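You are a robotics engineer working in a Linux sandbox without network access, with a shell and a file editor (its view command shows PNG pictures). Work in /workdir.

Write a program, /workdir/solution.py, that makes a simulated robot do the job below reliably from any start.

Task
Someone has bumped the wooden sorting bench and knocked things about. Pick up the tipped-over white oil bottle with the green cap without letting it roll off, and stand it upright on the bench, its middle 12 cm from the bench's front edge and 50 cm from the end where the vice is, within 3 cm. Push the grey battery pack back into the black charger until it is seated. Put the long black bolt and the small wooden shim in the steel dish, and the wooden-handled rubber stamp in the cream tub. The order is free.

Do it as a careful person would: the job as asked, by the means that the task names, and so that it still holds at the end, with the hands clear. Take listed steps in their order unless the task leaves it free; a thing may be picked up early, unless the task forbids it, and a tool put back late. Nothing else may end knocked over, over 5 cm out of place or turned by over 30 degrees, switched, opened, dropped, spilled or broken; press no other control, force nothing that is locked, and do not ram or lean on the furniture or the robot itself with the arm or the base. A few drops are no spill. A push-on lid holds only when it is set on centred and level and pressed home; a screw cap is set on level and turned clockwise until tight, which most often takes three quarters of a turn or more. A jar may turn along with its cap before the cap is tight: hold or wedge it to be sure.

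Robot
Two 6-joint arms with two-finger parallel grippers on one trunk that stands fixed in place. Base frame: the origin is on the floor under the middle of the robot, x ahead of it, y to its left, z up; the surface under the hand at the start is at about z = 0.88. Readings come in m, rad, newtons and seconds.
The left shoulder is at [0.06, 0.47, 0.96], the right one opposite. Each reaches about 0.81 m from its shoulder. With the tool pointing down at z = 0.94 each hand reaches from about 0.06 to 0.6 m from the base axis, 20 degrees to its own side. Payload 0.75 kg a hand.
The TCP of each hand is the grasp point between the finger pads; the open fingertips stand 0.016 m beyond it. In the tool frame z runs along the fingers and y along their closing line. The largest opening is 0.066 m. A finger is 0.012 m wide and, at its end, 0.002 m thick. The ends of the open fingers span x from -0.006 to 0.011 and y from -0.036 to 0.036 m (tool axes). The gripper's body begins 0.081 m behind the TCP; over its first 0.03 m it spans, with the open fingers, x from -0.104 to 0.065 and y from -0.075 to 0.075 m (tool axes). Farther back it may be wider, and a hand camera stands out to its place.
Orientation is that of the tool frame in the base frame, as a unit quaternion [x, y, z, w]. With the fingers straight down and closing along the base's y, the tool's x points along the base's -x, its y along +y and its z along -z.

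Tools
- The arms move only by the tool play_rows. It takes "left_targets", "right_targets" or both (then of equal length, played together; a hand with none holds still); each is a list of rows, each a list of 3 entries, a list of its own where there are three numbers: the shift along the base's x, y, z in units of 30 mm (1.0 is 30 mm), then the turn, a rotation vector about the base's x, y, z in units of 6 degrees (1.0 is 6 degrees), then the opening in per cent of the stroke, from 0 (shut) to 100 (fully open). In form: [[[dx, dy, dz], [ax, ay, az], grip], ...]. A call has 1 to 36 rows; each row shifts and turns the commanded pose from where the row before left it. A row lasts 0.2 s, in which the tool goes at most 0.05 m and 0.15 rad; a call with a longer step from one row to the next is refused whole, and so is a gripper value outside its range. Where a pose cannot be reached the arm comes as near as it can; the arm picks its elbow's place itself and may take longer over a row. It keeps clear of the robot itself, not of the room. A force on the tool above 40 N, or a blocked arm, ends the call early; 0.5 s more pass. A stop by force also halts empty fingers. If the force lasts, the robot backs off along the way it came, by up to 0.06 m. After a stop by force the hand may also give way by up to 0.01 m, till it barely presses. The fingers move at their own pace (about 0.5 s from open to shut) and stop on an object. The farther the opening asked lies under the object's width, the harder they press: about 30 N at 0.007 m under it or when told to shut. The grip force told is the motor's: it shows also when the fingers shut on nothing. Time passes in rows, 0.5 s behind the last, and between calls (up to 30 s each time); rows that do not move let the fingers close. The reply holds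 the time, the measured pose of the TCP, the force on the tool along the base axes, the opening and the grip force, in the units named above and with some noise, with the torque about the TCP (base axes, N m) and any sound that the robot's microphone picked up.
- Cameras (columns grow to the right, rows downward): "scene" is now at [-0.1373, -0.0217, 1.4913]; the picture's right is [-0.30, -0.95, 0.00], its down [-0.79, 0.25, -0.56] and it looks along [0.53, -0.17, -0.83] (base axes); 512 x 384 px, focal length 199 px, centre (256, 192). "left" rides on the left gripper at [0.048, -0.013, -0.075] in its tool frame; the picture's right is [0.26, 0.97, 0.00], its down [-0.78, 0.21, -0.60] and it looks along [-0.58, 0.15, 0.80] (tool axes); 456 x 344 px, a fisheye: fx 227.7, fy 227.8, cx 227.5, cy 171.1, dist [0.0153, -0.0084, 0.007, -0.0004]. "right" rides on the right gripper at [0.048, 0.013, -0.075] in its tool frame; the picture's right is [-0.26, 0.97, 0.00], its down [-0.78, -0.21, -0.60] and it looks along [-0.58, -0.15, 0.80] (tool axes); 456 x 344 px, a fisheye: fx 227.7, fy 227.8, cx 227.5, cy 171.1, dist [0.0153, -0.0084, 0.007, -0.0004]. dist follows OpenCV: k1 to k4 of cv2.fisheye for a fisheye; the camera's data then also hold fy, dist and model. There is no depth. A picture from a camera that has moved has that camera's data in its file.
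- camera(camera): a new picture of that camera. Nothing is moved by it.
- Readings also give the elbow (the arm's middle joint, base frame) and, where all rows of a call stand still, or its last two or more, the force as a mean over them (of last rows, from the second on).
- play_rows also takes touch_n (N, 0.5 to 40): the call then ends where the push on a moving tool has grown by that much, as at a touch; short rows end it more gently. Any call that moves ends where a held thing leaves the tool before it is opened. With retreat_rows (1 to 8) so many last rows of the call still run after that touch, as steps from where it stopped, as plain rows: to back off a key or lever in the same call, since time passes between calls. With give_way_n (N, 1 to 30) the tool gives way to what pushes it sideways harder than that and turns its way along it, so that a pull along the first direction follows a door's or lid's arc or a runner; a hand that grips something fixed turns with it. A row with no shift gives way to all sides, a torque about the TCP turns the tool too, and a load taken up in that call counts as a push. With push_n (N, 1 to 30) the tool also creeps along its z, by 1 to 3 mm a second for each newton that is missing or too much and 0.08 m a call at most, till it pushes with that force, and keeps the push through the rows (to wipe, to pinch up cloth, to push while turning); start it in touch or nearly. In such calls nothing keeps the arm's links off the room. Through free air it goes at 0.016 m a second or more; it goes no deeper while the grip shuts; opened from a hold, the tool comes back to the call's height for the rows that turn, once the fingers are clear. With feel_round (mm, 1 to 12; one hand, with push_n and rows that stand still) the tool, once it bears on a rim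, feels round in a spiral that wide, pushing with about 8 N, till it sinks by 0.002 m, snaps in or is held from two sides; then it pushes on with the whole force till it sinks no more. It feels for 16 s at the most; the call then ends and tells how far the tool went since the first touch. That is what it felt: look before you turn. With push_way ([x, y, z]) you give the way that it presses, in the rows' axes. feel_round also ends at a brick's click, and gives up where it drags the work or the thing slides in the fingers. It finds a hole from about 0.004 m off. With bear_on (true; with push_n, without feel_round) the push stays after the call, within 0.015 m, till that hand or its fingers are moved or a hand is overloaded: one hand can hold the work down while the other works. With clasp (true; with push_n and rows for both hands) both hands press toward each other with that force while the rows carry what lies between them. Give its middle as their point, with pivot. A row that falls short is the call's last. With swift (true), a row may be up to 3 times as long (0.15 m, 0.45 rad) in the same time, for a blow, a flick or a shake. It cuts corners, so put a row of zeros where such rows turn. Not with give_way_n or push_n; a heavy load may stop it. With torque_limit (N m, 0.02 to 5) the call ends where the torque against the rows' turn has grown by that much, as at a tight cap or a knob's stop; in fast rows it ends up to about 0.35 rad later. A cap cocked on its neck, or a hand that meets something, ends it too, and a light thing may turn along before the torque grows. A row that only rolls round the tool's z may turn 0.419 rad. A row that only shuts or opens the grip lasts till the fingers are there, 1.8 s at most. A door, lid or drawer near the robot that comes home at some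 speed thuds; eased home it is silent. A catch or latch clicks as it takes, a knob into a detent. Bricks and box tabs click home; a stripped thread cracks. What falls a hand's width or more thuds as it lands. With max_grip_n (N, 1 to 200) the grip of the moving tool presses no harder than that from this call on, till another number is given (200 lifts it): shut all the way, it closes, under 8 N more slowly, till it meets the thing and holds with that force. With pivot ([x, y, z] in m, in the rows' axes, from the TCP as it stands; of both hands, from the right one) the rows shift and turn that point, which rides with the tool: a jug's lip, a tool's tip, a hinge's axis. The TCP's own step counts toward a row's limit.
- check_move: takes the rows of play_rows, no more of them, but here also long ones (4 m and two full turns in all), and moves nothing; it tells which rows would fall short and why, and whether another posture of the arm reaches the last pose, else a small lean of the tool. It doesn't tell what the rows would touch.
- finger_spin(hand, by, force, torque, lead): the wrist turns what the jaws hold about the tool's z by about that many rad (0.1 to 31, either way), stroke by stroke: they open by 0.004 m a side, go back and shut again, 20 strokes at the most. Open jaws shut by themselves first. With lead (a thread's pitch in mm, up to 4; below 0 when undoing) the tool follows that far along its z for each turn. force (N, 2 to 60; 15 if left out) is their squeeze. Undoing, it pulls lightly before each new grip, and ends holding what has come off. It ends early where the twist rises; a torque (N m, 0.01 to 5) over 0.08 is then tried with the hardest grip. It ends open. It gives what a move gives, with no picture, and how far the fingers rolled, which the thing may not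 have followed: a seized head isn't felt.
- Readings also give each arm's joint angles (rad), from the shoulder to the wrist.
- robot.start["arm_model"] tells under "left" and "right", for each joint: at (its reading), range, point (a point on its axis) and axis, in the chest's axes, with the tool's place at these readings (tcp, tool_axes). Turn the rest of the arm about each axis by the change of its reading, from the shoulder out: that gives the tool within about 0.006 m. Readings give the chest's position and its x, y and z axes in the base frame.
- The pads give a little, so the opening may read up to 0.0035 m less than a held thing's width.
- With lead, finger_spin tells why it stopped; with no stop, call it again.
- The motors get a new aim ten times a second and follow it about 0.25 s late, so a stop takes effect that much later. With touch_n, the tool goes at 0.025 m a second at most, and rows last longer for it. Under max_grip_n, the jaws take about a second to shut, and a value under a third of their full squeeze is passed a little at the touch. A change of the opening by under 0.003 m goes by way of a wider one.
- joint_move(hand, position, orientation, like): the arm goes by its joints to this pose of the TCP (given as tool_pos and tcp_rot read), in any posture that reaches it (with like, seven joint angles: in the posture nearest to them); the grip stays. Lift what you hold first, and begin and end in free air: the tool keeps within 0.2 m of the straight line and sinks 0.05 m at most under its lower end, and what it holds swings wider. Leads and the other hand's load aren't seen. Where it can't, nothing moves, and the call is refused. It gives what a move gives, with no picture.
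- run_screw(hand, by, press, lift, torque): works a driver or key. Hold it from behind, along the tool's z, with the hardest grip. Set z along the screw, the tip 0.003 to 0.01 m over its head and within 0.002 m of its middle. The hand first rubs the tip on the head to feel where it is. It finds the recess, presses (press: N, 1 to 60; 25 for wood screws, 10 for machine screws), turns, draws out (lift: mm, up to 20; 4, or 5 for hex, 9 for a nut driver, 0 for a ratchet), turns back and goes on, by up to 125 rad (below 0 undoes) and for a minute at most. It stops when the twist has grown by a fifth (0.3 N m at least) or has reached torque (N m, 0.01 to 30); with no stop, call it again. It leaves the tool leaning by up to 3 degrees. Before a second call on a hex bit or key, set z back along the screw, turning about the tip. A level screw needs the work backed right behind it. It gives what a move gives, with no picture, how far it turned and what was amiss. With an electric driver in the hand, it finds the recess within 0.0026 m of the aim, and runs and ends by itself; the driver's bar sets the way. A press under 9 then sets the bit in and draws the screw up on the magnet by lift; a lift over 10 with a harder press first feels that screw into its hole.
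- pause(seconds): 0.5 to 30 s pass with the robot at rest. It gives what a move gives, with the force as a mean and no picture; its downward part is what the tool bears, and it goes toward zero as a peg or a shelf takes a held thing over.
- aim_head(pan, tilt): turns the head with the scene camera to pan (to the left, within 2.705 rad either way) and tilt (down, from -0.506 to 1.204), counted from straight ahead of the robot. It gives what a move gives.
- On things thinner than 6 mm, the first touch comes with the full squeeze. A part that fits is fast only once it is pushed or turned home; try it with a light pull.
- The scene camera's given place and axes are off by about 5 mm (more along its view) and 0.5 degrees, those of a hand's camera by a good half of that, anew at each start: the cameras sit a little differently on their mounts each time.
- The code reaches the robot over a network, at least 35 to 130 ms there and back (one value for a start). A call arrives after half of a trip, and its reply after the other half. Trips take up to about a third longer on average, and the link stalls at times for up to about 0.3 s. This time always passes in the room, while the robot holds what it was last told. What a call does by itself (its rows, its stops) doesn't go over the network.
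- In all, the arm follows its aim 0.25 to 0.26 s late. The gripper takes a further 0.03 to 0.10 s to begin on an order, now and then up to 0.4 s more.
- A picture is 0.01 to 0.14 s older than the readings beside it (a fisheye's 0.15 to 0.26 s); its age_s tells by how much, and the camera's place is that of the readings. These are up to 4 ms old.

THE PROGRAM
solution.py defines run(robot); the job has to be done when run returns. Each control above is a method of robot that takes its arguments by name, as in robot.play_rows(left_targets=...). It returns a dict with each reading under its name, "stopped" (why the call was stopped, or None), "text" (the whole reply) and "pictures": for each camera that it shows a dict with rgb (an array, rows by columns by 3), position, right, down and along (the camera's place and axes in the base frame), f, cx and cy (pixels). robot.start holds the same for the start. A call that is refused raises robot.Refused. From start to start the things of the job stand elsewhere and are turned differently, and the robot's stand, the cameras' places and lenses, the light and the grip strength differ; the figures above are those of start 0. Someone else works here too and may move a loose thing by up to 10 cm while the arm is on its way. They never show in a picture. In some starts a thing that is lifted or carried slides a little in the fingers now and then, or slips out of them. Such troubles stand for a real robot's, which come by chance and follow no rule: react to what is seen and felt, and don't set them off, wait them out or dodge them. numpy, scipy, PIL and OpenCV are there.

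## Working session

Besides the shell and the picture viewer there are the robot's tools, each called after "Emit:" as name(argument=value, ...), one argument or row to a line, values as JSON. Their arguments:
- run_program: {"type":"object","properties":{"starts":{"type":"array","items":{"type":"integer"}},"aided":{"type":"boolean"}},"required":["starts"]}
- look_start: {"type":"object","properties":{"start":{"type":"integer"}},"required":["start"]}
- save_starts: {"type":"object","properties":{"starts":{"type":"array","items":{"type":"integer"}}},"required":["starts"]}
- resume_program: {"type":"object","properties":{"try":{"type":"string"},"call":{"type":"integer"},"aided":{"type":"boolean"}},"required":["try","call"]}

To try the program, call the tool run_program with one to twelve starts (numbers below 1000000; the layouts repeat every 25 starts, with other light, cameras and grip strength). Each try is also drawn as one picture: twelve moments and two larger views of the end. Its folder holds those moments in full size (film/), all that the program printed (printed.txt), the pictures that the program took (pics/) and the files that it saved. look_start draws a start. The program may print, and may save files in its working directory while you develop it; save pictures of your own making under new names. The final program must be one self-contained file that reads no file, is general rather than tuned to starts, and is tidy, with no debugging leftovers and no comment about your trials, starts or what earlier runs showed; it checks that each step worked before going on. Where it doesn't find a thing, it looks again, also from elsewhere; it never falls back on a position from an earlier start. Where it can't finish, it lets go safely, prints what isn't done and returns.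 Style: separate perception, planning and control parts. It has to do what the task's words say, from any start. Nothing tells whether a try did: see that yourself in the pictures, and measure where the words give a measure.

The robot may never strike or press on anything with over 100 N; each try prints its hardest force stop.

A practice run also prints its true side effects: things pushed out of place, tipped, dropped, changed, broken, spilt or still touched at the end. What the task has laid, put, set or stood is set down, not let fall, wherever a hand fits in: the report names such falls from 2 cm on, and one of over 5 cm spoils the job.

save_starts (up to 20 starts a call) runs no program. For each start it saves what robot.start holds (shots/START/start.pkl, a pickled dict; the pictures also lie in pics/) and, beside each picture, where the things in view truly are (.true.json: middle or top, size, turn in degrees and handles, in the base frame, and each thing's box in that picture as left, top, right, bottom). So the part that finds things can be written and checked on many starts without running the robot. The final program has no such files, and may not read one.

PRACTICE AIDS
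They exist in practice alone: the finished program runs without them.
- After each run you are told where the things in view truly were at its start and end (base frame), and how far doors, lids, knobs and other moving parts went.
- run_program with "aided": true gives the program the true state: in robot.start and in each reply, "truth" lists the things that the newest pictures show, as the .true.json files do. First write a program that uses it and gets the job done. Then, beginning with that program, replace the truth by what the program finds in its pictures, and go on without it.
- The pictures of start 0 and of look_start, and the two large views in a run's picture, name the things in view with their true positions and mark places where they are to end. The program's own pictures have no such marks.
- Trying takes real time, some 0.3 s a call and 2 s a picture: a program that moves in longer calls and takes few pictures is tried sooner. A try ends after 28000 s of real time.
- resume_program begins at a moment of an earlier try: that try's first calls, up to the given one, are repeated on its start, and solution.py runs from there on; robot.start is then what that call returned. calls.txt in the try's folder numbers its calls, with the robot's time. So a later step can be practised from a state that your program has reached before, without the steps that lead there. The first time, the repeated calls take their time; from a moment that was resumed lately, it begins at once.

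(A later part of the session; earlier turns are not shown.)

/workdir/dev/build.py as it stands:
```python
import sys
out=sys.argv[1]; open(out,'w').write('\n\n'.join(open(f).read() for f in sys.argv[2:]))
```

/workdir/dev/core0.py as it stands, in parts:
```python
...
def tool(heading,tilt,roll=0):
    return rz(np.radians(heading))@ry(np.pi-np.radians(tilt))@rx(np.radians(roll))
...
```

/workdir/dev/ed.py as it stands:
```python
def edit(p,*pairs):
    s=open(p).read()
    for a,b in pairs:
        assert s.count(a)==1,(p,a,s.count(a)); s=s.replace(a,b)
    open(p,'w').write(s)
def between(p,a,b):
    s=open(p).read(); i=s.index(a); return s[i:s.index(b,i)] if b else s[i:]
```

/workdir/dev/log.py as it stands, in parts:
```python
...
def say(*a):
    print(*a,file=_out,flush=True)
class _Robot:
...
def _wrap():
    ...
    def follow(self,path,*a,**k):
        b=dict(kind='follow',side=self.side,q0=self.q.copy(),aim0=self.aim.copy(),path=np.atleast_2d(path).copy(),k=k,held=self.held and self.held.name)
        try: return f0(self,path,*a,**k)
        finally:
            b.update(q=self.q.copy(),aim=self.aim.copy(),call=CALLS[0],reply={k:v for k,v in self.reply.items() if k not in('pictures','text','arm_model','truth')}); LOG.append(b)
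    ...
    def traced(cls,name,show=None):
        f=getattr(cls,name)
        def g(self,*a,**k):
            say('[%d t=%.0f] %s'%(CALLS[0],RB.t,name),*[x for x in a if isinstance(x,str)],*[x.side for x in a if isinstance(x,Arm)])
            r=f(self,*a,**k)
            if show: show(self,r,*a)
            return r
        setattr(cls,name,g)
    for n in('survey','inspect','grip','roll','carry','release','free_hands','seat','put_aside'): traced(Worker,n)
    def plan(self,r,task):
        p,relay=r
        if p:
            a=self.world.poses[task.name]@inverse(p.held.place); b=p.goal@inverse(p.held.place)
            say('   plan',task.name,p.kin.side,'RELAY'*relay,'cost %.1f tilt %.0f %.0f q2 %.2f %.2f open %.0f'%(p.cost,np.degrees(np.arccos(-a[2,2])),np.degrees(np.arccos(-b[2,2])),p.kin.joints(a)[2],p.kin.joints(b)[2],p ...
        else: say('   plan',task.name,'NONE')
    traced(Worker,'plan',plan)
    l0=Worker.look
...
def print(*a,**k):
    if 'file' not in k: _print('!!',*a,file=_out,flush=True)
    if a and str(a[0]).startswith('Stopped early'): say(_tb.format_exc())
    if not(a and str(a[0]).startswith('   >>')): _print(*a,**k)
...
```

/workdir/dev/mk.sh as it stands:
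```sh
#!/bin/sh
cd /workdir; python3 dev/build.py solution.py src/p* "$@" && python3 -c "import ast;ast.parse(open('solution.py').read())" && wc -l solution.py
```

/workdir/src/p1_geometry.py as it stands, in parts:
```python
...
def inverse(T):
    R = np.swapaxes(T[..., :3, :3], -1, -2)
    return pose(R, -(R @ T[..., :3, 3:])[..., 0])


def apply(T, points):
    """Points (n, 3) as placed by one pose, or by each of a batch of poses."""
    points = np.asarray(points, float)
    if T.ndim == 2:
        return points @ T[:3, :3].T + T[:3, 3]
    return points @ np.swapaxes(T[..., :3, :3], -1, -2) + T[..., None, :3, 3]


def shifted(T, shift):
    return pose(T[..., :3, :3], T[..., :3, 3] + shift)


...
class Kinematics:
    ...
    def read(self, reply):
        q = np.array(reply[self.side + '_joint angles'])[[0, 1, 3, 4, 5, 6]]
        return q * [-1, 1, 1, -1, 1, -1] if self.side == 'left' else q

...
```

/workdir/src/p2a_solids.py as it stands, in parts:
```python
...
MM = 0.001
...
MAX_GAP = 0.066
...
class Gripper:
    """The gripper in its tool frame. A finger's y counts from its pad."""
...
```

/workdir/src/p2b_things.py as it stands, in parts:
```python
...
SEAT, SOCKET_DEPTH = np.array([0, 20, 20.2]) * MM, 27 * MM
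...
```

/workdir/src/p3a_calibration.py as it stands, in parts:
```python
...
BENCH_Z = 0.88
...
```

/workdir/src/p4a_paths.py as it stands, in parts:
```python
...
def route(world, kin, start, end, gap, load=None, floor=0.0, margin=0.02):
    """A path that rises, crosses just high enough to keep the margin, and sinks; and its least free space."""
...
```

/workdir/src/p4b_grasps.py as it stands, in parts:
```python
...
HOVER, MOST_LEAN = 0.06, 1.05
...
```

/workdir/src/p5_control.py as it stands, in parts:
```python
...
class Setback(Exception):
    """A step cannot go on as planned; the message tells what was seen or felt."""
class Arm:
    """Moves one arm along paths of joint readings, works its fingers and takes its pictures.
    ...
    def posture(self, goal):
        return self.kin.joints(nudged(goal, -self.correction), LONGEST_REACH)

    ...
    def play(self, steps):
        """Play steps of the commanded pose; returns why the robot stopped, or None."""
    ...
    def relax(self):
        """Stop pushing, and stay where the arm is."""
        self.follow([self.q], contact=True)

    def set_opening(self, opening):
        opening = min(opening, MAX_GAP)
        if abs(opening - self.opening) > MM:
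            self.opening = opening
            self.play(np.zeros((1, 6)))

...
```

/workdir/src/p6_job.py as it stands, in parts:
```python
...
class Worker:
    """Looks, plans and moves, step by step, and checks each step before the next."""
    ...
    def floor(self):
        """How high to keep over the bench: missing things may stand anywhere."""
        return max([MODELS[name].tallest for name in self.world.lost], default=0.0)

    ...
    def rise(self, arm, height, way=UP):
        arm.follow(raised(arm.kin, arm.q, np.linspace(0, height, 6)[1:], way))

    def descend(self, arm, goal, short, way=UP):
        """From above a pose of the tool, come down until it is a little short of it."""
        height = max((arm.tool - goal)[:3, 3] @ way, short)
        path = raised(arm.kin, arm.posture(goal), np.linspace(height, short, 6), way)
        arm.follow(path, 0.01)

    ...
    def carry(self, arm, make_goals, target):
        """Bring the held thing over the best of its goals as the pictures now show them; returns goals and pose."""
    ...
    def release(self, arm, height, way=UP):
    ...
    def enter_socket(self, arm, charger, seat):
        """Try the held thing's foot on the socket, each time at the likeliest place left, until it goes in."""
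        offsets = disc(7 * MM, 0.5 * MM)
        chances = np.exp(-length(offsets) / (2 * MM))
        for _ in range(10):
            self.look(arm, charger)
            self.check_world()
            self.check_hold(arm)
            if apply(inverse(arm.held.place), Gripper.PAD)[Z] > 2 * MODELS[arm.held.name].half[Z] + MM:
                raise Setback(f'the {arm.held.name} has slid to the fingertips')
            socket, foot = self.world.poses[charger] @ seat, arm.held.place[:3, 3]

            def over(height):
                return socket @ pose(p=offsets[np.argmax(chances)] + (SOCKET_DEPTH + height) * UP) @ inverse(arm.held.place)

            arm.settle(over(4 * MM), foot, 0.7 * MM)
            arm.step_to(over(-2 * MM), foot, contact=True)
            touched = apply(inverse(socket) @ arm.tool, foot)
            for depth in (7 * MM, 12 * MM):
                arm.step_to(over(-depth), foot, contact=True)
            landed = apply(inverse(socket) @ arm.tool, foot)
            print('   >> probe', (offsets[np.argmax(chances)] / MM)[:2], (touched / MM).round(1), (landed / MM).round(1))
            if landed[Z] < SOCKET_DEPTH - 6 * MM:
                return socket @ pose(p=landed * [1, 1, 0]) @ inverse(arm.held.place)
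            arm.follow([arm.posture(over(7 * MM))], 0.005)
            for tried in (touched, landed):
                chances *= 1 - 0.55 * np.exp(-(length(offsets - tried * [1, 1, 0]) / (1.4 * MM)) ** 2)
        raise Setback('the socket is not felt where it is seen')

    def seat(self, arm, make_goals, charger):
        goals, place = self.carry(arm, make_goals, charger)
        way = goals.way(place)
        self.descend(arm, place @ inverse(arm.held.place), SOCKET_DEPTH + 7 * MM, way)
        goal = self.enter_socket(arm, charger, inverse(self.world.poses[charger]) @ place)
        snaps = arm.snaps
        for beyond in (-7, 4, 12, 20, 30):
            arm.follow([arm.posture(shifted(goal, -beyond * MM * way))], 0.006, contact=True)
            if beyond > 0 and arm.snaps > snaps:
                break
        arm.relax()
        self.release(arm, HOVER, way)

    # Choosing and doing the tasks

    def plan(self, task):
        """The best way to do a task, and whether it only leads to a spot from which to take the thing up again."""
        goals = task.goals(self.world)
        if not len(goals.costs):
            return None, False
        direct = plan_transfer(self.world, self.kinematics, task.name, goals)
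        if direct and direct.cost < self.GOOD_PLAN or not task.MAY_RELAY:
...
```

```bash
cd /workdir; ls -la runs/*/log.pkl 2>/dev/null | awk '{print $5,$9}'; ls shots | wc -l; ls shots/4/pics | head -3; ls tmp | head -30; df -h /workdir | tail -1; diff <(python3 dev/build.py /dev/stdout src/p* dev/log.py) solution.py && echo same
```

```text
9572505 runs/003_start0/log.pkl
25610493 runs/004_start1/log.pkl
25622603 runs/004_start3/log.pkl
25619979 runs/004_start5/log.pkl
25611959 runs/004_start7/log.pkl
1967177 runs/005_start1/log.pkl
29758183 runs/006_start1/log.pkl
19873879 runs/007_start0/log.pkl
19868103 runs/007_start1/log.pkl
19879239 runs/007_start10/log.pkl
19871278 runs/007_start11/log.pkl
19871153 runs/007_start2/log.pkl
19875165 runs/007_start3/log.pkl
19873603 runs/007_start4/log.pkl
19876430 runs/007_start5/log.pkl
19875564 runs/007_start6/log.pkl
19873324 runs/007_start7/log.pkl
19865315 runs/007_start8/log.pkl
19875090 runs/007_start9/log.pkl
27007 runs/008_start0/log.pkl
27007 runs/008_start1/log.pkl
27007 runs/008_start2/log.pkl
6429 runs/009_start0/log.pkl
6549 runs/009_start2/log.pkl
72601 runs/010_start2/log.pkl
31785 runs/011_start0/log.pkl
31785 runs/011_start2/log.pkl
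32107 runs/011_start7/log.pkl
21137263 runs/013_start0/log.pkl
21139468 runs/013_start1/log.pkl
21139362 runs/013_start11/log.pkl
33094850 runs/013_start13/log.pkl
21137909 runs/013_start2/log.pkl
24022099 runs/013_start3/log.pkl
21142276 runs/013_start5/log.pkl
19231733 runs/013_start7/log.pkl
40250844 runs/014_start0/log.pkl
39243768 runs/014_start13/log.pkl
37352835 runs/014_start2/log.pkl
39287865 runs/014_start5/log.pkl
38314101 runs/014_start7/log.pkl
38332567 runs/015_start12/log.pkl
36865201 runs/015_start4/log.pkl
38837210 runs/015_start8/log.pkl
37357503 runs/016_start14/log.pkl
36900378 runs/016_start16/log.pkl
40694304 runs/016_start18/log.pkl
35935433 runs/017_start20/log.pkl
36406542 runs/017_start22/log.pkl
37371850 runs/017_start23/log.pkl
35460806 runs/017_start24/log.pkl
40
000_left.json
000_left.png
000_left.true.json
a.png
a.txt
b.png
b.txt
colours.pkl
ctl.npy
d.py
m0.png
m1.png
m2.png
m_battery.py
m_stamp.py
m_tub.py
map.npy
o1.txt
o2.txt
opt_battery.txt
opt_stamp.txt
opt_tub.txt
s.png
s1.png
shape_battery.pkl
shape_bolt.pkl
shape_bottle.pkl
shape_charger.pkl
shape_dish.pkl
shape_shim.pkl
shape_stamp.pkl
shape_tub.pkl
src_old1
/dev/vda        252G  2.7G   79G   4% /
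same
```

View /workdir/runs/018_start10/film.png

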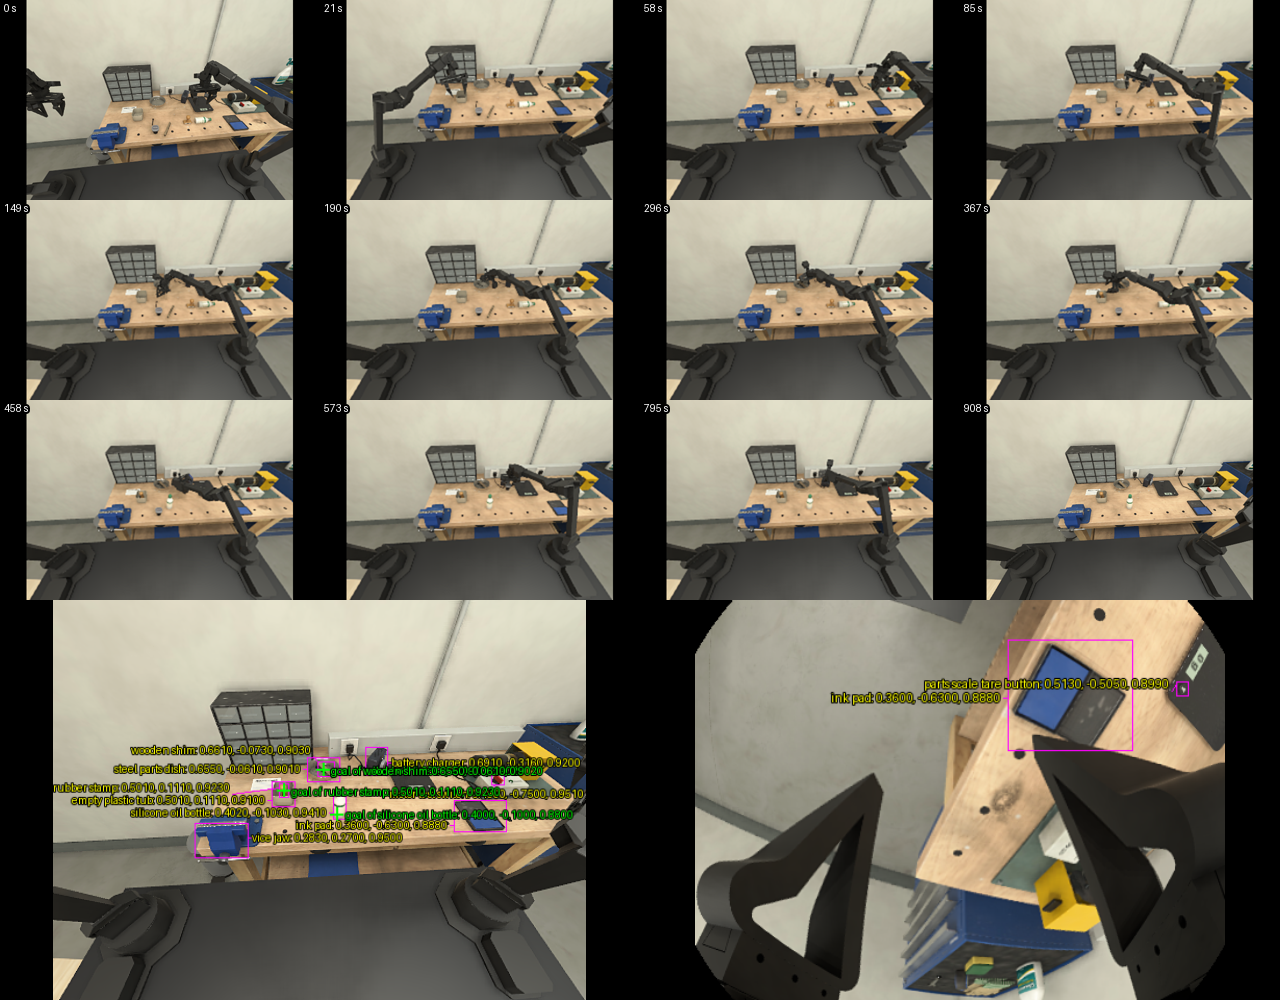

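```bash
cd /workdir; cat src/p3b_fit.py src/p3c_track.py
```

```text
# ======================================================================================
# Perception: finding the things
# ======================================================================================


def unhidden(points, eye, bodies):
    """Which points the eye sees past the given (shape, pose) bodies."""
    ways, far, seen = unit(eye - points), length(eye - points), np.ones(len(points), bool)
    for shape, place in bodies:
        middle, radius = apply(place, shape.middle), length(shape.half)
        along = ((middle - points) * ways).sum(-1)
        near = np.flatnonzero(seen & (length(points + np.clip(along, 0, far)[:, None] * ways - middle) < radius))
        if len(near):
            steps = along[near, None] + np.arange(-radius, radius, max(2.5 * MM, radius / 30))
            sight = points[near, None] + steps[..., None] * ways[near, None]
            between = (steps > 2 * MM) & (steps < far[near, None])
            seen[near] = ~(between & (shape.distance(apply(inverse(place), sight)) < -0.4 * MM)).any(1)
    return seen


def shown(view, points, bodies):
    visible = (sample(view.clear, view.project(points)) > 0) & (points[:, Z] > BENCH_Z - 2 * MM)
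    visible[visible] = unhidden(points[visible], view.position, bodies)
    return visible


@dataclass
class Outline:
    """Pieces of a model's edges in one view: where, which way across them, and the materials before and behind."""
    points: np.ndarray
    across: np.ndarray
    pixels: np.ndarray
    materials: np.ndarray

    @classmethod
    def of(cls, model, place, view, others):
        sight = unit(apply(inverse(place), view.position) - model.edge_points)
        facing = np.einsum('eij,ej->ei', model.edge_normals, sight)
        rim = (facing[:, 0] > 0) != (facing[:, 1] > 0)
        pick = np.flatnonzero(rim | (model.edge_marked & (facing.min(1) > 0.2)))
        rim, sight, facing, materials = rim[pick], sight[pick], facing[pick], model.edge_materials[pick]
        across = np.cross(model.edge_ways[pick], sight)
        outward = np.where(rim[:, None], model.edge_normals[pick].sum(1), np.diff(model.edge_inward[pick], axis=1)[:, 0])
        across *= np.sign((across * outward).sum(-1))[:, None]
        materials[rim, 0], materials[rim, 1] = materials[rim, facing[rim].argmax(1)], OTHER
        points = apply(place, model.edge_points[pick])
        pixels = length(across) / length(points - view.position) * view.focal[0]
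        keep = shown(view, points, [(model, place)] + others) & (pixels > 0.2)
        return cls(points[keep], unit(across[keep]) @ place[:3, :3].T, np.minimum(pixels[keep], 5), materials[keep])

    def measure(self, view, reach):
        """How far across each piece the picture's edge lies, how marked it is (0 to 1), and a pixel's size."""
        pixel = length(self.points - view.position) / view.focal[0]
        half = int(np.clip(reach / pixel.mean(), 2, 24)) + 4
        steps = np.arange(-half, half + 1)
        spots = view.project(self.points[:, None] + (steps * pixel[:, None])[..., None] * self.across[:, None])
        rgb = sample(view.levelled, spots)
        contrast = length(rgb[:, 2:] - rgb[:, :-2])[:, 2:-2]
        sharp = contrast / (contrast + 10 + 0.08 * length(rgb[:, 3:-3]))
        likeness = view.likeness(spots[:, :, None], self.materials[:, None])
        change = likeness[..., 0] - likeness[..., 1]
        before, behind = change[:, :-6] + change[:, 1:-5], change[:, 5:-1] + change[:, 6:]
        same = (self.materials[:, :1] == self.materials[:, 1:]) | (self.materials[:, :1] == OTHER)
        fitting = np.where(same, 0.4, 0.2 * likeness[:, 1:-5, 0] + 0.8 * np.clip((before - behind) / 2, 0, 1))
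        clear = sample(view.clear, spots) > 0
        crest = (contrast[:, 1:-1] >= contrast[:, :-2]) & (contrast[:, 1:-1] > contrast[:, 2:])
        marked = (sharp * (0.05 + fitting) * clear[:, :-6] * clear[:, 6:])[:, 1:-1] * crest
        best = np.argmax(marked * np.exp(-0.5 * (steps[4:-4] / (half - 3)) ** 2), 1)
        rows = np.arange(len(best))
        fine = np.clip(peak(contrast[rows, best + np.arange(3)[:, None]]), -0.5, 0.5)
        return (steps[4:-4][best] + fine) * pixel, marked[rows, best], pixel


def refine(model, place, views, others, stiffness, reaches):
    """Move a model onto its edges in the views. stiffness (6 x 6) ties its middle and axes to the given pose."""
    centred = pose(p=model.middle)
    first = place = place @ centred
    for reach in reaches:
        slopes, misses, spreads, weights = [], [], [], []
        for view in views:
            outline = Outline.of(model, place @ inverse(centred), view, others)
            if len(outline.points) > 3:
                miss, marked, pixel = outline.measure(view, reach)
                weight = np.minimum(marked / 0.35, 1) ** 2 * outline.pixels
                slopes.append(np.c_[outline.across, np.cross(outline.points - place[:3, 3], outline.across)])
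                misses.append(miss), spreads.append(0.5 * pixel + 0.25 * MM)
                weights.append(weight * min(0.1, 25 / outline.pixels.sum()))
        if not slopes:
            break
        slope, miss, spread, weight = map(np.concatenate, (slopes, misses, spreads, weights))
        step, offset = np.zeros(6), difference(place, first)
        for tolerance in np.linspace(reach / 2, reach / 8, 4):
            trust = weight / spread ** 2 / (1 + ((miss - slope @ step) / np.maximum(tolerance, spread)) ** 2) ** 2
            step = np.linalg.solve((slope.T * trust) @ slope + stiffness, (slope.T * trust) @ miss - stiffness @ offset)
        place = nudged(place, step)
    return place @ inverse(centred)


def visible_faces(model, place, view, others, most=250):
    """Points, materials and sizes in pixels of the model's faces that the view shows, and their share of its front."""
    sight = apply(inverse(place), view.position) - model.face_points
    size = model.face_areas * (model.face_normals * sight).sum(-1) / length(sight) ** 3 * view.focal[0] ** 2
    pick = np.flatnonzero((size > 0) & (model.face_materials != OTHER))
    stride = len(pick) // most + 1
    pick = pick[::stride]
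    points = apply(place, model.face_points[pick])
    front = unhidden(points, view.position, [(model, place)])
    keep = front & shown(view, points, others)
    size = size[pick] * stride
    return points[keep], model.face_materials[pick[keep]], size[keep], size[keep].sum() / (size[front].sum() + 1e-9)


def sight_value(model, place, view, others):
    """How much a view tells about a thing at this place: about 1 for the whole of it from 0.2 m."""
    far = length(apply(place, model.middle) - view.position)
    return visible_faces(model, place, view, others, 60)[3] ** 1.5 * min(1.5, (0.2 / far) ** 1.5)


def agreement(model, place, views, others):
    """How well the views bear out a thing at this place, by its colours and its edges on every side, from 0 to 1."""
    colours, sides = np.zeros((2, OTHER)), np.zeros((2, 6))
    for view in views:
        points, materials, size, share = visible_faces(model, place, view, others)
        outline = Outline.of(model, place, view, others)
        if share < 0.1 or len(outline.points) < 4:
            continue
        likeness = view.likeness(view.project(points), materials)
        colours += [np.bincount(materials, part, OTHER) for part in (likeness * size, size)]
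        miss, marked, pixel = outline.measure(view, 2 * MM)
        support = np.clip(marked / 0.24 - 0.35, 0, 1) * np.exp(-0.5 * (miss / (pixel + 0.7 * MM)) ** 2)
        side = np.argmax(outline.across @ np.c_[place[:3, :3], -place[:3, :3]], 1)
        sides += [np.bincount(side, part, 6) for part in (support * outline.pixels, outline.pixels)]
    if not colours[1].any():
        return 0.0
    colour, edges = (np.exp(np.average(np.log((found + 0.1 * sought + 1e-9) / (1.1 * sought + 1e-9)), weights=sought ** 0.5))
                     for found, sought in (colours, sides))
    return float(np.sqrt(colour) * edges)


class Search:
    """Proposes poses for things from the colours that the views agree on, in cells above a part of the bench."""

    CELL, LEVELS = 4 * MM, np.array([4, 11, 19, 28, 38, 50, 64, 85, 112]) * MM
    BORDER = 0.09

    def __init__(self, views, bench, low, high):
        self.bench = bench
        self.x, self.y = (np.arange(a - self.BORDER, b + self.BORDER, self.CELL) for a, b in zip(low, high))
        cells = apply(bench, self._cells(self.x, self.y)).astype(np.float32)
        self.colours, self.weights = [], []
        for view in views:
            pixels = view.project(cells)
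            self.colours.append(view.colours(pixels))
            self.weights.append(sample(view.clear, pixels) / np.float32(0.02 + ((cells - view.position) ** 2).sum(-1)))
        self.total = sum(self.weights) + 2

    def _cells(self, x, y):
        return np.stack(np.broadcast_arrays(x[:, None], y, self.LEVELS[:, None, None]), -1)

    def _template(self, model, place):
        """Weights for the cells round a thing: positive in it, negative in a shell about it."""
        side = np.arange(-22, 23) * self.CELL
        points = apply(inverse(place), self._cells(side, side))
        distance = model.distance(points)
        if model.hollow:
            rim = np.abs(points[..., Z] - 2 * model.half[Z] + 4 * MM) < 7 * MM
            distance = np.where(rim, (points @ model.walls[:, :3].T + model.walls[:, 3]).max(-1), FAR)
        inside, shell = distance < 0.7 * MM, (distance > 4 * MM) & (distance < 14 * MM)
        return inside / max(inside.sum(), 1) - 0.8 * shell / shell.sum()

    def seeds(self, model, count, free):
        """The likeliest poses of a model among those that free accepts."""
        table = PALETTE.table[[m for m in set(model.face_materials) if m != OTHER]].max(0) / np.float32(255)
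        volume = sum(table[colours] * weights for colours, weights in zip(self.colours, self.weights)) / self.total
        shape = [cv2.getOptimalDFTSize(n) for n in volume.shape[1:]]
        spectrum = fft.rfft2(np.float32(volume ** 2), shape)
        first = round(self.BORDER / self.CELL)
        found = []
        for rest in model.rests:
            upright = abs(rest[Z, Z]) > 0.99
            span = 2 * np.pi / (model.symmetry or np.inf) if upright else 2 * np.pi
            for yaw in np.arange(0, span + 1e-9, min(np.pi / 9, 0.012 / model.half.max())):
                place = pose(turn(Z, yaw)) @ rest
                kernel = fft.rfft2(np.float32(self._template(model, place)), shape)
                score = np.roll(fft.irfft2((spectrum * kernel.conj()).sum(0), shape), 22, (0, 1))
                score = score[first:len(self.x) - first, first:len(self.y) - first]
                for i, j in np.argwhere((score == cv2.dilate(score, np.ones((11, 11)))) & (score > 0.5 * score.max())):
                    found.append((score[i, j], self.bench @ shifted(place, [self.x[first + i], self.y[first + j], 0])))
        seeds = []
        for score, place in sorted(found, key=lambda pair: -pair[0]):
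            if all(model.apart(place, seed) > 0.4 * model.half.max() for seed in seeds) and free(place):
                seeds.append(place)
                if len(seeds) == count:
                    break
        return seeds


def best_views(model, place, views, others, count):
    values = np.array([sight_value(model, place, view, others) for view in views])
    return [views[i] for i in np.argsort(-values)[:count] if values[i] > 0.02]


def fitted(model, seeds, views, others, stiffness, accept=None, reaches=(12, 8, 5, 3, 2)):
    """The best of the accepted poses that the seeds lead to, as (agreement, pose)."""
    results = [(0.0, None)]
    for seed in seeds:
        chosen = best_views(model, seed, views, others, 7)
        place = refine(model, seed, chosen, others, stiffness, np.array(reaches) * MM)
        if accept is None or accept(place):
            results.append((agreement(model, place, chosen, others), place))
    return max(results, key=lambda result: result[0])


def lookalikes(model, place):
    """Poses that a fit could have mistaken for this one: slid a little, turned round, or lying on another side."""
    middle = apply(place, model.middle)
    longest = place[:3, np.argmax(model.half * (np.abs(place[Z, :3]) < 0.7))]
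    ways = [longest, -longest] + ([np.cross(UP, longest), np.cross(longest, UP)] if np.ptp(model.half[:2]) < 0.01 else [])
    poses = [shifted(place, 0.018 * way * [1, 1, 0]) for way in ways]
    for rest in model.rests:
        heading = np.arctan2(*(place[:3, :3] @ rest[:3, :3].T)[[Y, X], X])
        turned = [pose(turn(Z, heading + k * np.pi / 2), [*middle[:2], BENCH_Z]) @ rest for k in range(4)]
        poses += [other for other in turned if np.abs(model.distance(apply(inverse(place) @ other, model.hull))).max() < 0.015]
    distinct = [place]
    for other in poses:
        if all(model.apart(other, known) > 0.01 for known in distinct):
            distinct.append(other)
    return distinct[1:]


def identified(model, seeds, views, others, stiffness, accept=None):
    """As fitted, but also tried against the poses that look like the best one."""
    best = fitted(model, seeds, views, others, stiffness, accept)
    for _ in range(3):
        rival = fitted(model, lookalikes(model, best[1]), views, others, stiffness, accept) if best[0] else best
        if rival[0] < best[0] + 0.005:
            break
        best = rival
    return best
def stiffness_of(*spreads):
    """For refine: how far a thing may be expected to lie from a pose, along x, y and z and about them."""
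    return np.diag(1 / np.array(spreads) ** 2)


LEVEL = stiffness_of(0.02, 0.02, 1e-4, 1e-3, 1e-3, 0.4)
LOOSE = stiffness_of(0.02, 0.02, 0.008, 0.25, 0.25, 0.4)
STEADY = stiffness_of(0.0005, 0.0004, 0.0005, 0.005, 0.005, 0.005)
SLIDING = stiffness_of(0.003, 0.0004, 0.003, 0.005, 0.005, 0.005)
SWINGING = stiffness_of(0.002, 0.0004, 0.002, 0.005, 0.1, 0.005)


def fit_held(held, view, others):
    """A held thing as a picture shows it if it has clearly slid or swung between the pads; otherwise as it was."""
    model, tool = MODELS[held.name], view.tool
    axes, down = np.kron(np.eye(2), tool[:3, :3]), unit(-tool[Z, :3] * [1, 0, 1])
    guesses = [(0, 0, STEADY)] + [(slide, 0, SLIDING) for slide in (0, 0.005, 0.01, 0.016)]
    guesses += [(slide, swing, SWINGING) for slide in (0, 0.008) for swing in (-0.25, 0, 0.25)]
    found = []
    for slide, swing, stiffness in guesses:
        seed = tool @ pose(turn(Y, swing), slide * down) @ held.place
        score, place = fitted(model, [seed], [view], others, axes @ stiffness @ axes.T, reaches=(5, 3, 2, 1.5))
        if place is not None:
            move = difference(inverse(tool) @ place @ inverse(held.place), np.eye(4))
            doubt = 6 * length(move[:3]) + (0.3 if model.slender else 1.0) * length(move[3:])
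            found.append((score - doubt - 0.03 * (stiffness is not STEADY), score, place))
    _, score, place = max(found, key=lambda fit: fit[0], default=(0, 0, None))
    if score > Tracker.LIKELY and model.apart(place, tool @ held.place) > 2.5 * MM:
        return replace(held, place=inverse(tool) @ place)
    return held


class Tracker:
    """Keeps the world's poses in step with the pictures, and notes what has gone missing.

    A thing that lies in another one is stowed: it is taken to move with its holder.
    """

    SURE, LIKELY, DOUBTFUL = 0.42, 0.34, 0.25
    WHOLE_BENCH = (0.0, -0.95), (0.48, -0.15)

    def __init__(self, world):
        self.world = world
        self.stowed, self.last_seen, self.false_alarms = {}, {}, Counter()

    def note(self, name, place):
        world = self.world
        self.forget(name)
        world.poses[name] = self.last_seen[name] = place
        for other, (holder, relative) in self.stowed.items():
            if holder == name:
                world.poses[other] = place @ relative
        for holder in HOLDERS:
            if name not in HOLDERS and holder in world.poses and world.holds(holder, name):
                self.stowed[name] = holder, inverse(world.poses[holder]) @ place

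    def forget(self, name):
        for table in (self.world.poses, self.world.lost, self.stowed):
            table.pop(name, None)

    def lose(self, name, middle):
        self.forget(name)
        self.world.lost[name] = middle

    def join(self, whole, base, part):
        """From now on, take two things as one."""
        place = self.world.poses[base]
        self.forget(base), self.forget(part)
        self.note(whole, place)

    def search(self, views, around=None):
        """Seek the missing things, the large ones first: round a point, or on the whole bench."""
        world = self.world
        low, high = self.WHOLE_BENCH if around is None else apply(inverse(world.bench), around)[:2] + [[-0.15], [0.15]]
        search = Search(views, world.bench, np.maximum(low, [0, -1.1]), np.minimum(high, [0.52, 0]))
        for name in sorted(world.lost, key=lambda name: -MODELS[name].half.prod()):
            model = MODELS[name]

            def free(place):
                return (world.distance(apply(place, model.points)) < 3 * MM).mean() < 0.25

            seeds = search.seeds(model, 8, free)
            for stiffness in (model.unrest, LOOSE):
                score, place = identified(model, seeds, views, world.bodies(), stiffness, free)
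                if score > self.SURE:
                    self.false_alarms[name] += name in self.last_seen and model.apart(place, self.last_seen[name]) < 6 * MM
                    self.note(name, place)
                    break

    def confirm(self, name, views):
        """Refit a thing to views from several sides; if they, or the last of them, don't bear it out, it is missing."""
        model, others, known = MODELS[name], self.world.bodies([name]), self.world.poses[name]
        if name in self.stowed:
            steps = np.vstack([np.zeros(6), np.eye(6)[:2] * 0.012, np.eye(6)[:3] * -0.012])
            score, place = identified(model, [nudged(known, step) for step in steps], views, others, LOOSE)
        else:
            score, place = identified(model, [known], views, others, model.unrest)
        if score > (self.LIKELY if name in self.stowed else self.SURE) and not self._absent(name, place, views[-1]):
            self.note(name, place)
        else:
            self.lose(name, self.world.middle(name))

    def watch(self, view, focus=None):
        """Refit the thing in focus to one view, and any other that it shows out of place."""
        for name in [name for name in self.world.poses if name not in self.stowed or name == focus]:
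            model, others, known = MODELS[name], self.world.bodies([name]), self.world.poses[name]
            if name == focus or self._absent(name, known, view):
                score, place = fitted(model, [known], [view], others, LEVEL, reaches=(8, 5, 3, 2, 1.5))
                if score > self.SURE:
                    self.note(name, place)
                elif score < self.DOUBTFUL and self._absent(name, known, view):
                    self.lose(name, self.world.middle(name))

    def _absent(self, name, place, view):
        """Whether a view that should show a thing well does not; each false alarm makes this slower to say so."""
        model, others = MODELS[name], self.world.bodies([name])
        steep = unit(view.position - apply(place, model.middle))[Z] > 0.35
        return steep and sight_value(model, place, view, others) > 0.3 and \
            agreement(model, place, [view], others) < self.DOUBTFUL * 0.6 ** self.false_alarms[name]
```

```bash
cd /workdir; sed -n 1,148p src/p2a_solids.py; cat src/p0_head.py
```

```text
# ======================================================================================
# Models: the shapes of the things, of the bench's fittings and of the gripper
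# ======================================================================================

MM = 0.001
FAR = 0.06
MAX_GAP = 0.066
WOOD, WHITE, GREEN, ORANGE, OLIVE, BLACK, GREY, PLATE, CREAM, STEEL, SLATE, BLUE, OTHER = range(13)


class Solid:
    """A profile swept round a core rectangle: a box, a rounded block, a bowl or a body of revolution.

    The profile runs from the bottom outward and up, as (distance from the core, height, material of the
    surface from there on). The first and the last point are closed by flat faces. All sizes are in mm.
    Distances leave out a bowl's floor, so that they tell the room between its walls.
    """

    SPACING = 5 * MM

    def __init__(self, core, profile, at=(0, 0), underside=None):
        self.core, self.at = np.array(core) * MM, np.array([*at, 0]) * MM
        self.profile = np.array([p[:2] for p in profile]) * MM
        self.materials = [profile[0][2] if underside is None else underside] + [p[2] for p in profile]
        self.corner = np.array([-FAR, self.profile[:, 1].min() - FAR])
        outline = np.vstack([[-1, self.profile[0, 1]], self.profile, [-1, self.profile[-1, 1]]])
        if self.profile[-1, 1] < self.profile[:, 1].max():
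            outline[[0, -1]] = self.profile[[0, -1]] - [0, 1]
        out, up = (np.arange(low, high + FAR, MM) for low, high in zip(self.corner, self.profile.max(0)))
        cells = np.stack(np.meshgrid(out, up), -1)
        nearest, inside = np.full(cells.shape[:2], FAR), np.zeros(cells.shape[:2], bool)
        for a, b in zip(outline, outline[1:]):
            along = np.clip((cells - a) @ (b - a) / ((b - a) @ (b - a)), 0, 1)
            nearest = np.minimum(nearest, length(cells - a - along[..., None] * (b - a)))
            if a[1] != b[1]:
                crossing = a[0] + (cells[..., 1] - a[1]) * (b[0] - a[0]) / (b[1] - a[1])
                inside ^= ((a[1] > cells[..., 1]) != (b[1] > cells[..., 1])) & (cells[..., 0] < crossing)
        self.table = (np.where(inside, -nearest, nearest) - FAR).astype(np.float32)

    def distance(self, points):
        """Signed distance to the surface, up to FAR."""
        dx, dy = (np.abs(points[..., i] - self.at[i]) - self.core[i] for i in (X, Y))
        out = np.hypot(np.maximum(dx, 0), np.maximum(dy, 0)) + np.clip(np.maximum(dx, dy), -FAR + MM, 0)
        return sample(self.table, (np.stack([out, points[..., Z] - self.at[Z]], -1) - self.corner) / MM) + FAR

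    def moved(self, shift):
        twin = copy(self)
        twin.at = self.at + shift
        return twin

    def _ring(self):
        """Points round the core and the outward direction at each."""
        steps = int(np.clip(self.profile[:, 0].max() / 0.003 + 2, 2, 12))
        corners = self.core * [[1, 1], [-1, 1], [-1, -1], [1, -1], [1, 1]]
        ring = []
        for k, (here, ahead) in enumerate(zip(corners, corners[1:])):
            ring += [[*here, (k + i / steps) * np.pi / 2] for i in range(steps)]
            count = int(np.ceil(length(ahead - here) / self.SPACING))
            ring += [[*(here + (ahead - here) * i / count), (k + 1) * np.pi / 2] for i in range(count)]
        ring = np.array(ring)
        return ring[:, :2], np.c_[np.cos(ring[:, 2]), np.sin(ring[:, 2])]

    def mesh(self):
        """Vertices (levels, ring, 3), and the material of the band above each level."""
        knots = np.vstack([[0, self.profile[0, 1], 0], np.c_[self.profile, np.ones(len(self.profile))],
                           [0, self.profile[-1, 1], 0]])
        levels, materials = [], []
        for a, b, material in zip(knots, knots[1:], self.materials):
            count = int(np.ceil(length((b - a) * [1, 1, self.core.max()]) / self.SPACING))
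            levels += list(np.linspace(a, b, count, endpoint=False))
            materials += [material] * count
        out, up, scale = np.array(levels + [knots[-1]]).T[:, :, None, None]
        core, outward = self._ring()
        flat = scale * core + out * outward
        return np.concatenate([flat, np.broadcast_to(up, flat.shape[:2] + (1,))], -1) + self.at, np.array(materials)


def block(x, y, z):
    """A box between the given bounds, in mm."""
    return Solid([np.ptp(x) / 2 - 1, np.ptp(y) / 2 - 1], [(1, z[0], OTHER), (1, z[1], OTHER)], (np.mean(x), np.mean(y)))


def patch(half, at, height, around, material):
    """A flat rectangle of another material on a top face, in mm."""
    return Solid(np.subtract(half, 1), [(3.5, height - 0.6, around), (1, height, material)], at)


class Shape:
    """Solids that make up one body."""

    def __init__(self, *solids):
        self.solids = solids
        reach = [np.r_[s.core + s.profile[:, 0].max(), 0] for s in solids]
        low = np.min([s.at - r + UP * s.profile[:, 1].min() for s, r in zip(solids, reach)], 0)
        high = np.max([s.at + r + UP * s.profile[:, 1].max() for s, r in zip(solids, reach)], 0)
        self.middle, self.half = (low + high) / 2, (high - low) / 2

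    def distance(self, points):
        return np.min([solid.distance(points) for solid in self.solids], 0)


class Model(Shape):
    """A thing of the job: a shape with the faces and edges by which it is recognised.

    rests are the ways it can lie, as (axis, degrees) from upright; symmetry tells how many times it looks
    the same in a turn about its own z (0: always); marks are flat patches and recesses that only show;
    wobble is how far it may lean from a rest.
    """

    def __init__(self, *solids, marks=(), rests=((X, 0),), symmetry=1, wobble=0.015):
        super().__init__(*solids)
        self.marks, self.symmetry = marks, symmetry
        faces, edges = zip(*[self._features(*solid.mesh()) for solid in solids + tuple(marks)])
        faces, edges = np.vstack(faces), np.vstack(edges)
        faces = faces[(self.distance(faces[:, :3]) > -0.4 * MM) & (faces[:, 6] > 1e-8)]
        for mark in marks:
            faces = faces[(mark.distance(faces[:, :3]) > MM) | (faces[:, 7] == mark.materials[-1])]
        edges = edges[(self.distance(edges[:, :3]) > -0.4 * MM) & (length(edges[:, 3:6]) > 0.3 * MM)]
        self.face_points, self.face_normals, self.face_areas = faces[:, :3], faces[:, 3:6], faces[:, 6]
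        self.face_materials = faces[:, 7].astype(int)
        self.edge_points, self.edge_ways = edges[:, :3], edges[:, 3:6]
        self.edge_normals, self.edge_inward = edges[:, 6:12].reshape(-1, 2, 3), edges[:, 12:18].reshape(-1, 2, 3)
        self.edge_materials = edges[:, 18:].astype(int)
        ridge = (self.edge_normals.prod(1).sum(-1) < 0.6) & ((self.edge_inward[:, 0] * self.edge_normals[:, 1]).sum(-1) < 0)
        self.edge_marked = ridge | (edges[:, 18] != edges[:, 19])
        vertices = np.vstack([solid.mesh()[0].reshape(-1, 3) for solid in solids])
        hull = ConvexHull(vertices)
        self.hull, self.walls = vertices[hull.vertices], np.unique(hull.equations.round(4), axis=0)
        self.points = thinned(vertices, 4 * MM)
        self.rests = [self.resting(turn(axis, np.radians(angle))) for axis, angle in rests]
        self.tallest = max(apply(rest, self.hull)[:, Z].max() for rest in self.rests)
        self.hollow = self.distance(self.middle[None])[0] > 0.01
        self.slender = np.median(self.half) < 0.3 * self.half.max()
        self.unrest = np.diag(1 / np.array([0.02, 0.02, wobble * 0.05, wobble, wobble, 0.4]) ** 2)

    def apart(self, A, B):
        """How far the thing's points lie from each other in two poses, counting what looks the same as the same."""
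        corners = self.middle + np.vstack([np.diag(self.half), -np.diag(self.half)])
        if not self.symmetry:
            corners = corners[[2, 5]]
        twins = pose(turn(Z, np.linspace(0, 2 * np.pi, self.symmetry or 1, endpoint=False)))
        return length(apply(A @ twins, corners) - apply(B, corners)).max(-1).min()

    def resting(self, R):
        """The pose with these axes that stands on z = 0 with its middle over the origin."""
        return pose(R, [*-(R @ self.middle)[:2], -(self.hull @ R[Z]).min()])

    @staticmethod
"""Tidy the sorting bench: stand the oil bottle up, seat the battery, put three loose things away.

The file has five parts: geometry, models, perception, planning and control, and then the job.
Lengths are in metres and angles in radians unless a name says otherwise; poses are 4 x 4 matrices.
"""
import itertools
from collections import Counter
from copy import copy
from dataclasses import dataclass, replace

import cv2
import numpy as np
from scipy import fft
from scipy.spatial import ConvexHull
from scipy.spatial.transform import Rotation

cv2.setNumThreads(1)
```

```bash
cd /workdir; grep -l "no longer between" runs/*/trace.txt; grep -c "heard: snap" runs/01[4-8]*/trace.txt | tr '\n' ' '; grep -h "heard" runs/01[3-8]*/trace.txt | sed 's/.*heard/heard/' | sort | uniq -c; grep -B8 -A22 "no longer between" runs/016_start15/trace.txt | cut -c1-150
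```

```text
runs/016_start15/trace.txt
runs/014_start0/trace.txt:1 runs/014_start1/trace.txt:1 runs/014_start11/trace.txt:1 runs/014_start13/trace.txt:1 runs/014_start2/trace.txt:1 runs/014_start3/trace.txt:1 runs/014_start5/trace.txt:1 runs/014_start7/trace.txt:1 runs/015_start10/trace.txt:1 runs/015_start12/trace.txt:1 runs/015_start4/trace.txt:0 runs/015_start6/trace.txt:1 runs/015_start8/trace.txt:1 runs/015_start9/trace.txt:1 runs/016_start10/trace.txt:1 runs/016_start14/trace.txt:1 runs/016_start15/trace.txt:1 runs/016_start16/trace.txt:1 runs/016_start17/trace.txt:1 runs/016_start18/trace.txt:1 runs/016_start4/trace.txt:2 runs/017_start19/trace.txt:1 runs/017_start20/trace.txt:1 runs/017_start21/trace.txt:1 runs/017_start22/trace.txt:1 runs/017_start23/trace.txt:1 runs/017_start24/trace.txt:1 runs/018_start10/trace.txt:1 runs/018_start4/trace.txt:1       2 heard: pop']
      3 heard: snap', 'stopped in row 4 (right hand): it sank and bears again, or is held from two sides; the commanded pose is now the measured one']
     29 heard: snap']
   look #116 corr [-0.6  0.2  0.1 -0.6  0.3  0.1] bottle 0.6 (0.86)
   look #117 corr [-0.3  0.5  0.4  1.3  0.5 -1.1] bottle 0.2 (0.77)
   held bottle score 0.69  gap 43.7
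   look #118 corr [-0.7  0.7  0.  -0.6 -0.2 -0.1]
[415 t=862] carry right
   <416 play_rows> stopped in row 8 (right hand): the held thing left the tool; the commanded pose is now the measured one | []
!! Starting the step afresh: the arm stopped: stopped in row 8 (right hand): the held thing left the tool; the commanded pose is now the measured one.
[416 t=865] free_hands
!! While freeing the right hand: the bottle is no longer between the fingers.
   look #119 corr [-0.4 -0.2 -0.2 -0.9  0.4 -0.5]
   look #120 corr [-0.1  0.5  0.4 -0.6 -2.9  0.6]
   look #121 corr [ 0.6  0.  -0.6  1.3 -0.4 -0.9]
   look #122 corr [ 0.1 -0.7 -0.9 -0.3 -1.8 -0.9]
   search 4 False {'bottle': ([0.434, -0.326, 0.903], 0.79)}
[426 t=886] plan
   plan bottle right  cost 1.0 tilt 45 45 q2 1.95 1.40 open 66
[426 t=886] inspect bottle right
   look #123 corr [-0.2  0.4 -0.2 -0.5 -0.7  1.4]
   look #124 corr [-0.9  0.3  0.  -2.7 -0.2  0.7]
   confirm bottle 0.5 mm score 0.80
[430 t=896] plan
   plan bottle right  cost 1.0 tilt 45 45 q2 1.95 1.40 open 66
[430 t=896] pick right
   look #125 corr [-0.7  0.3 -0.1  0.3 -0.4 -0. ] bottle 0.3 (0.87)
   look #126 corr [-0.4  0.4  0.5  0.7 -0.9  2.6] bottle 0.5 (0.78)
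   held bottle score 0.62  gap 43.9
   look #127 corr [-0.   0.3  0.4  1.3  0.3  0.6]
[439 t=912] carry right
   held bottle score 0.59  gap 43.9
   look #128 corr [ 0.3 -0.9  0.4  0.  -2.  -0.7]
   held bottle score 0.57  gap 43.9
```

```bash
cd /workdir; python3 - <<'EOF'
exec(open('dev/ed.py').read())
p='src/p6_job.py'; s=open(p).read()
a=s.index("    def seat(self, arm, make_goals, charger):"); b=s.index("    # Choosing and doing the tasks")
s=s[:a]+'''    def push_home(self, arm, goal, way):
        """Push on past a goal, harder each time, until something snaps; returns whether it did."""
        snaps = arm.snaps
        for beyond in (-7, 4, 12, 20, 30):
            arm.follow([arm.posture(shifted(goal, -beyond * MM * way))], 0.006, contact=True)
            if beyond > 0 and arm.snaps > snaps:
                break
        arm.relax()
        return arm.snaps > snaps

    def seat(self, arm, make_goals, charger):
        for last in (False, False, True):
            goals, place = self.carry(arm, make_goals, charger)
            way = goals.way(place)
            self.descend(arm, place @ inverse(arm.held.place), SOCKET_DEPTH + 7 * MM, way)
            goal = self.enter_socket(arm, charger, inverse(self.world.poses[charger]) @ place)
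            if self.push_home(arm, goal, way) or last and (arm.tool - goal)[:3, 3] @ way < 3 * MM:
                return self.release(arm, HOVER, way)
            self.rise(arm, goals.rise - max((arm.tool - goal)[:3, 3] @ way, 0), way)
        raise Setback(f'the {arm.held.name} does not snap in')

'''+s[b:]
s=s.replace("            print('   >> probe', (offsets[np.argmax(chances)] / MM)[:2], (touched / MM).round(1), (landed / MM).round(1))\n","")
open(p,'w').write(s)
# probes are traced from the dev log instead
p='dev/log.py'; s=open(p).read()
s=s.replace("for n in('survey','inspect','grip','roll','carry','release','free_hands','seat','put_aside'): traced(Worker,n)",
"""for n in('survey','inspect','grip','roll','carry','release','free_hands','seat','put_aside','push_home'): traced(Worker,n)
    st0=Arm.step_to
    def step_to(self,goal,point=Gripper.PAD,contact=False):
        st0(self,goal,point,contact); w=WORKER.world
        if contact and self.held and point is not Gripper.PAD and 'charger' in w.poses: say('   >> probe',((apply(inverse(w.poses['charger'])@self.tool,point)-SEAT)*1e3).round(1))
    Arm.step_to=step_to""")
open(p,'w').write(s)
open('dev/drop.py','w').write('''
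# test aid: let go of carried things at a random point of the way, as if they had slipped out
def _drops():
    t0=Worker.travel; state={}
    def travel(self,arm,q,floor=0.0):
        if not state:
            r=np.random.default_rng(int(abs(self.robot.start['pictures']['scene']['position'][0])*1e6))
            state.update(r=r,left=list(r.choice(['bolt','shim','stamp','battery','bottle'],3,replace=False)))
        if arm.held and arm.held.name in state['left']:
            path,room=route(self.world,arm.kin,arm.q,q,arm.gap,arm.load,max(floor,self.floor()))
            if room>3*MM:
                state['left'].remove(arm.held.name); k=int(state['r'].uniform(.05,.8)*len(path))+1
                arm.correction=np.zeros(6); arm.follow(path[:k],.022)
                say('!! DROP',arm.held.name,k,len(path),'low %.0f'%((apply(arm.tool,arm.load)[:,2].min()-BENCH_Z)*1e3),arm.tool[:3,3].round(3))
                arm.set_opening(MAX_GAP); arm.play(np.zeros((3,6))); arm.set_opening(0.0)
                raise Setback('the arm stopped: the held thing left the tool')
        return t0(self,arm,q,floor)
    Worker.travel=travel
_drops()
''')
EOF
dev/mk.sh dev/log.py
```

```text
2463 solution.py
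```

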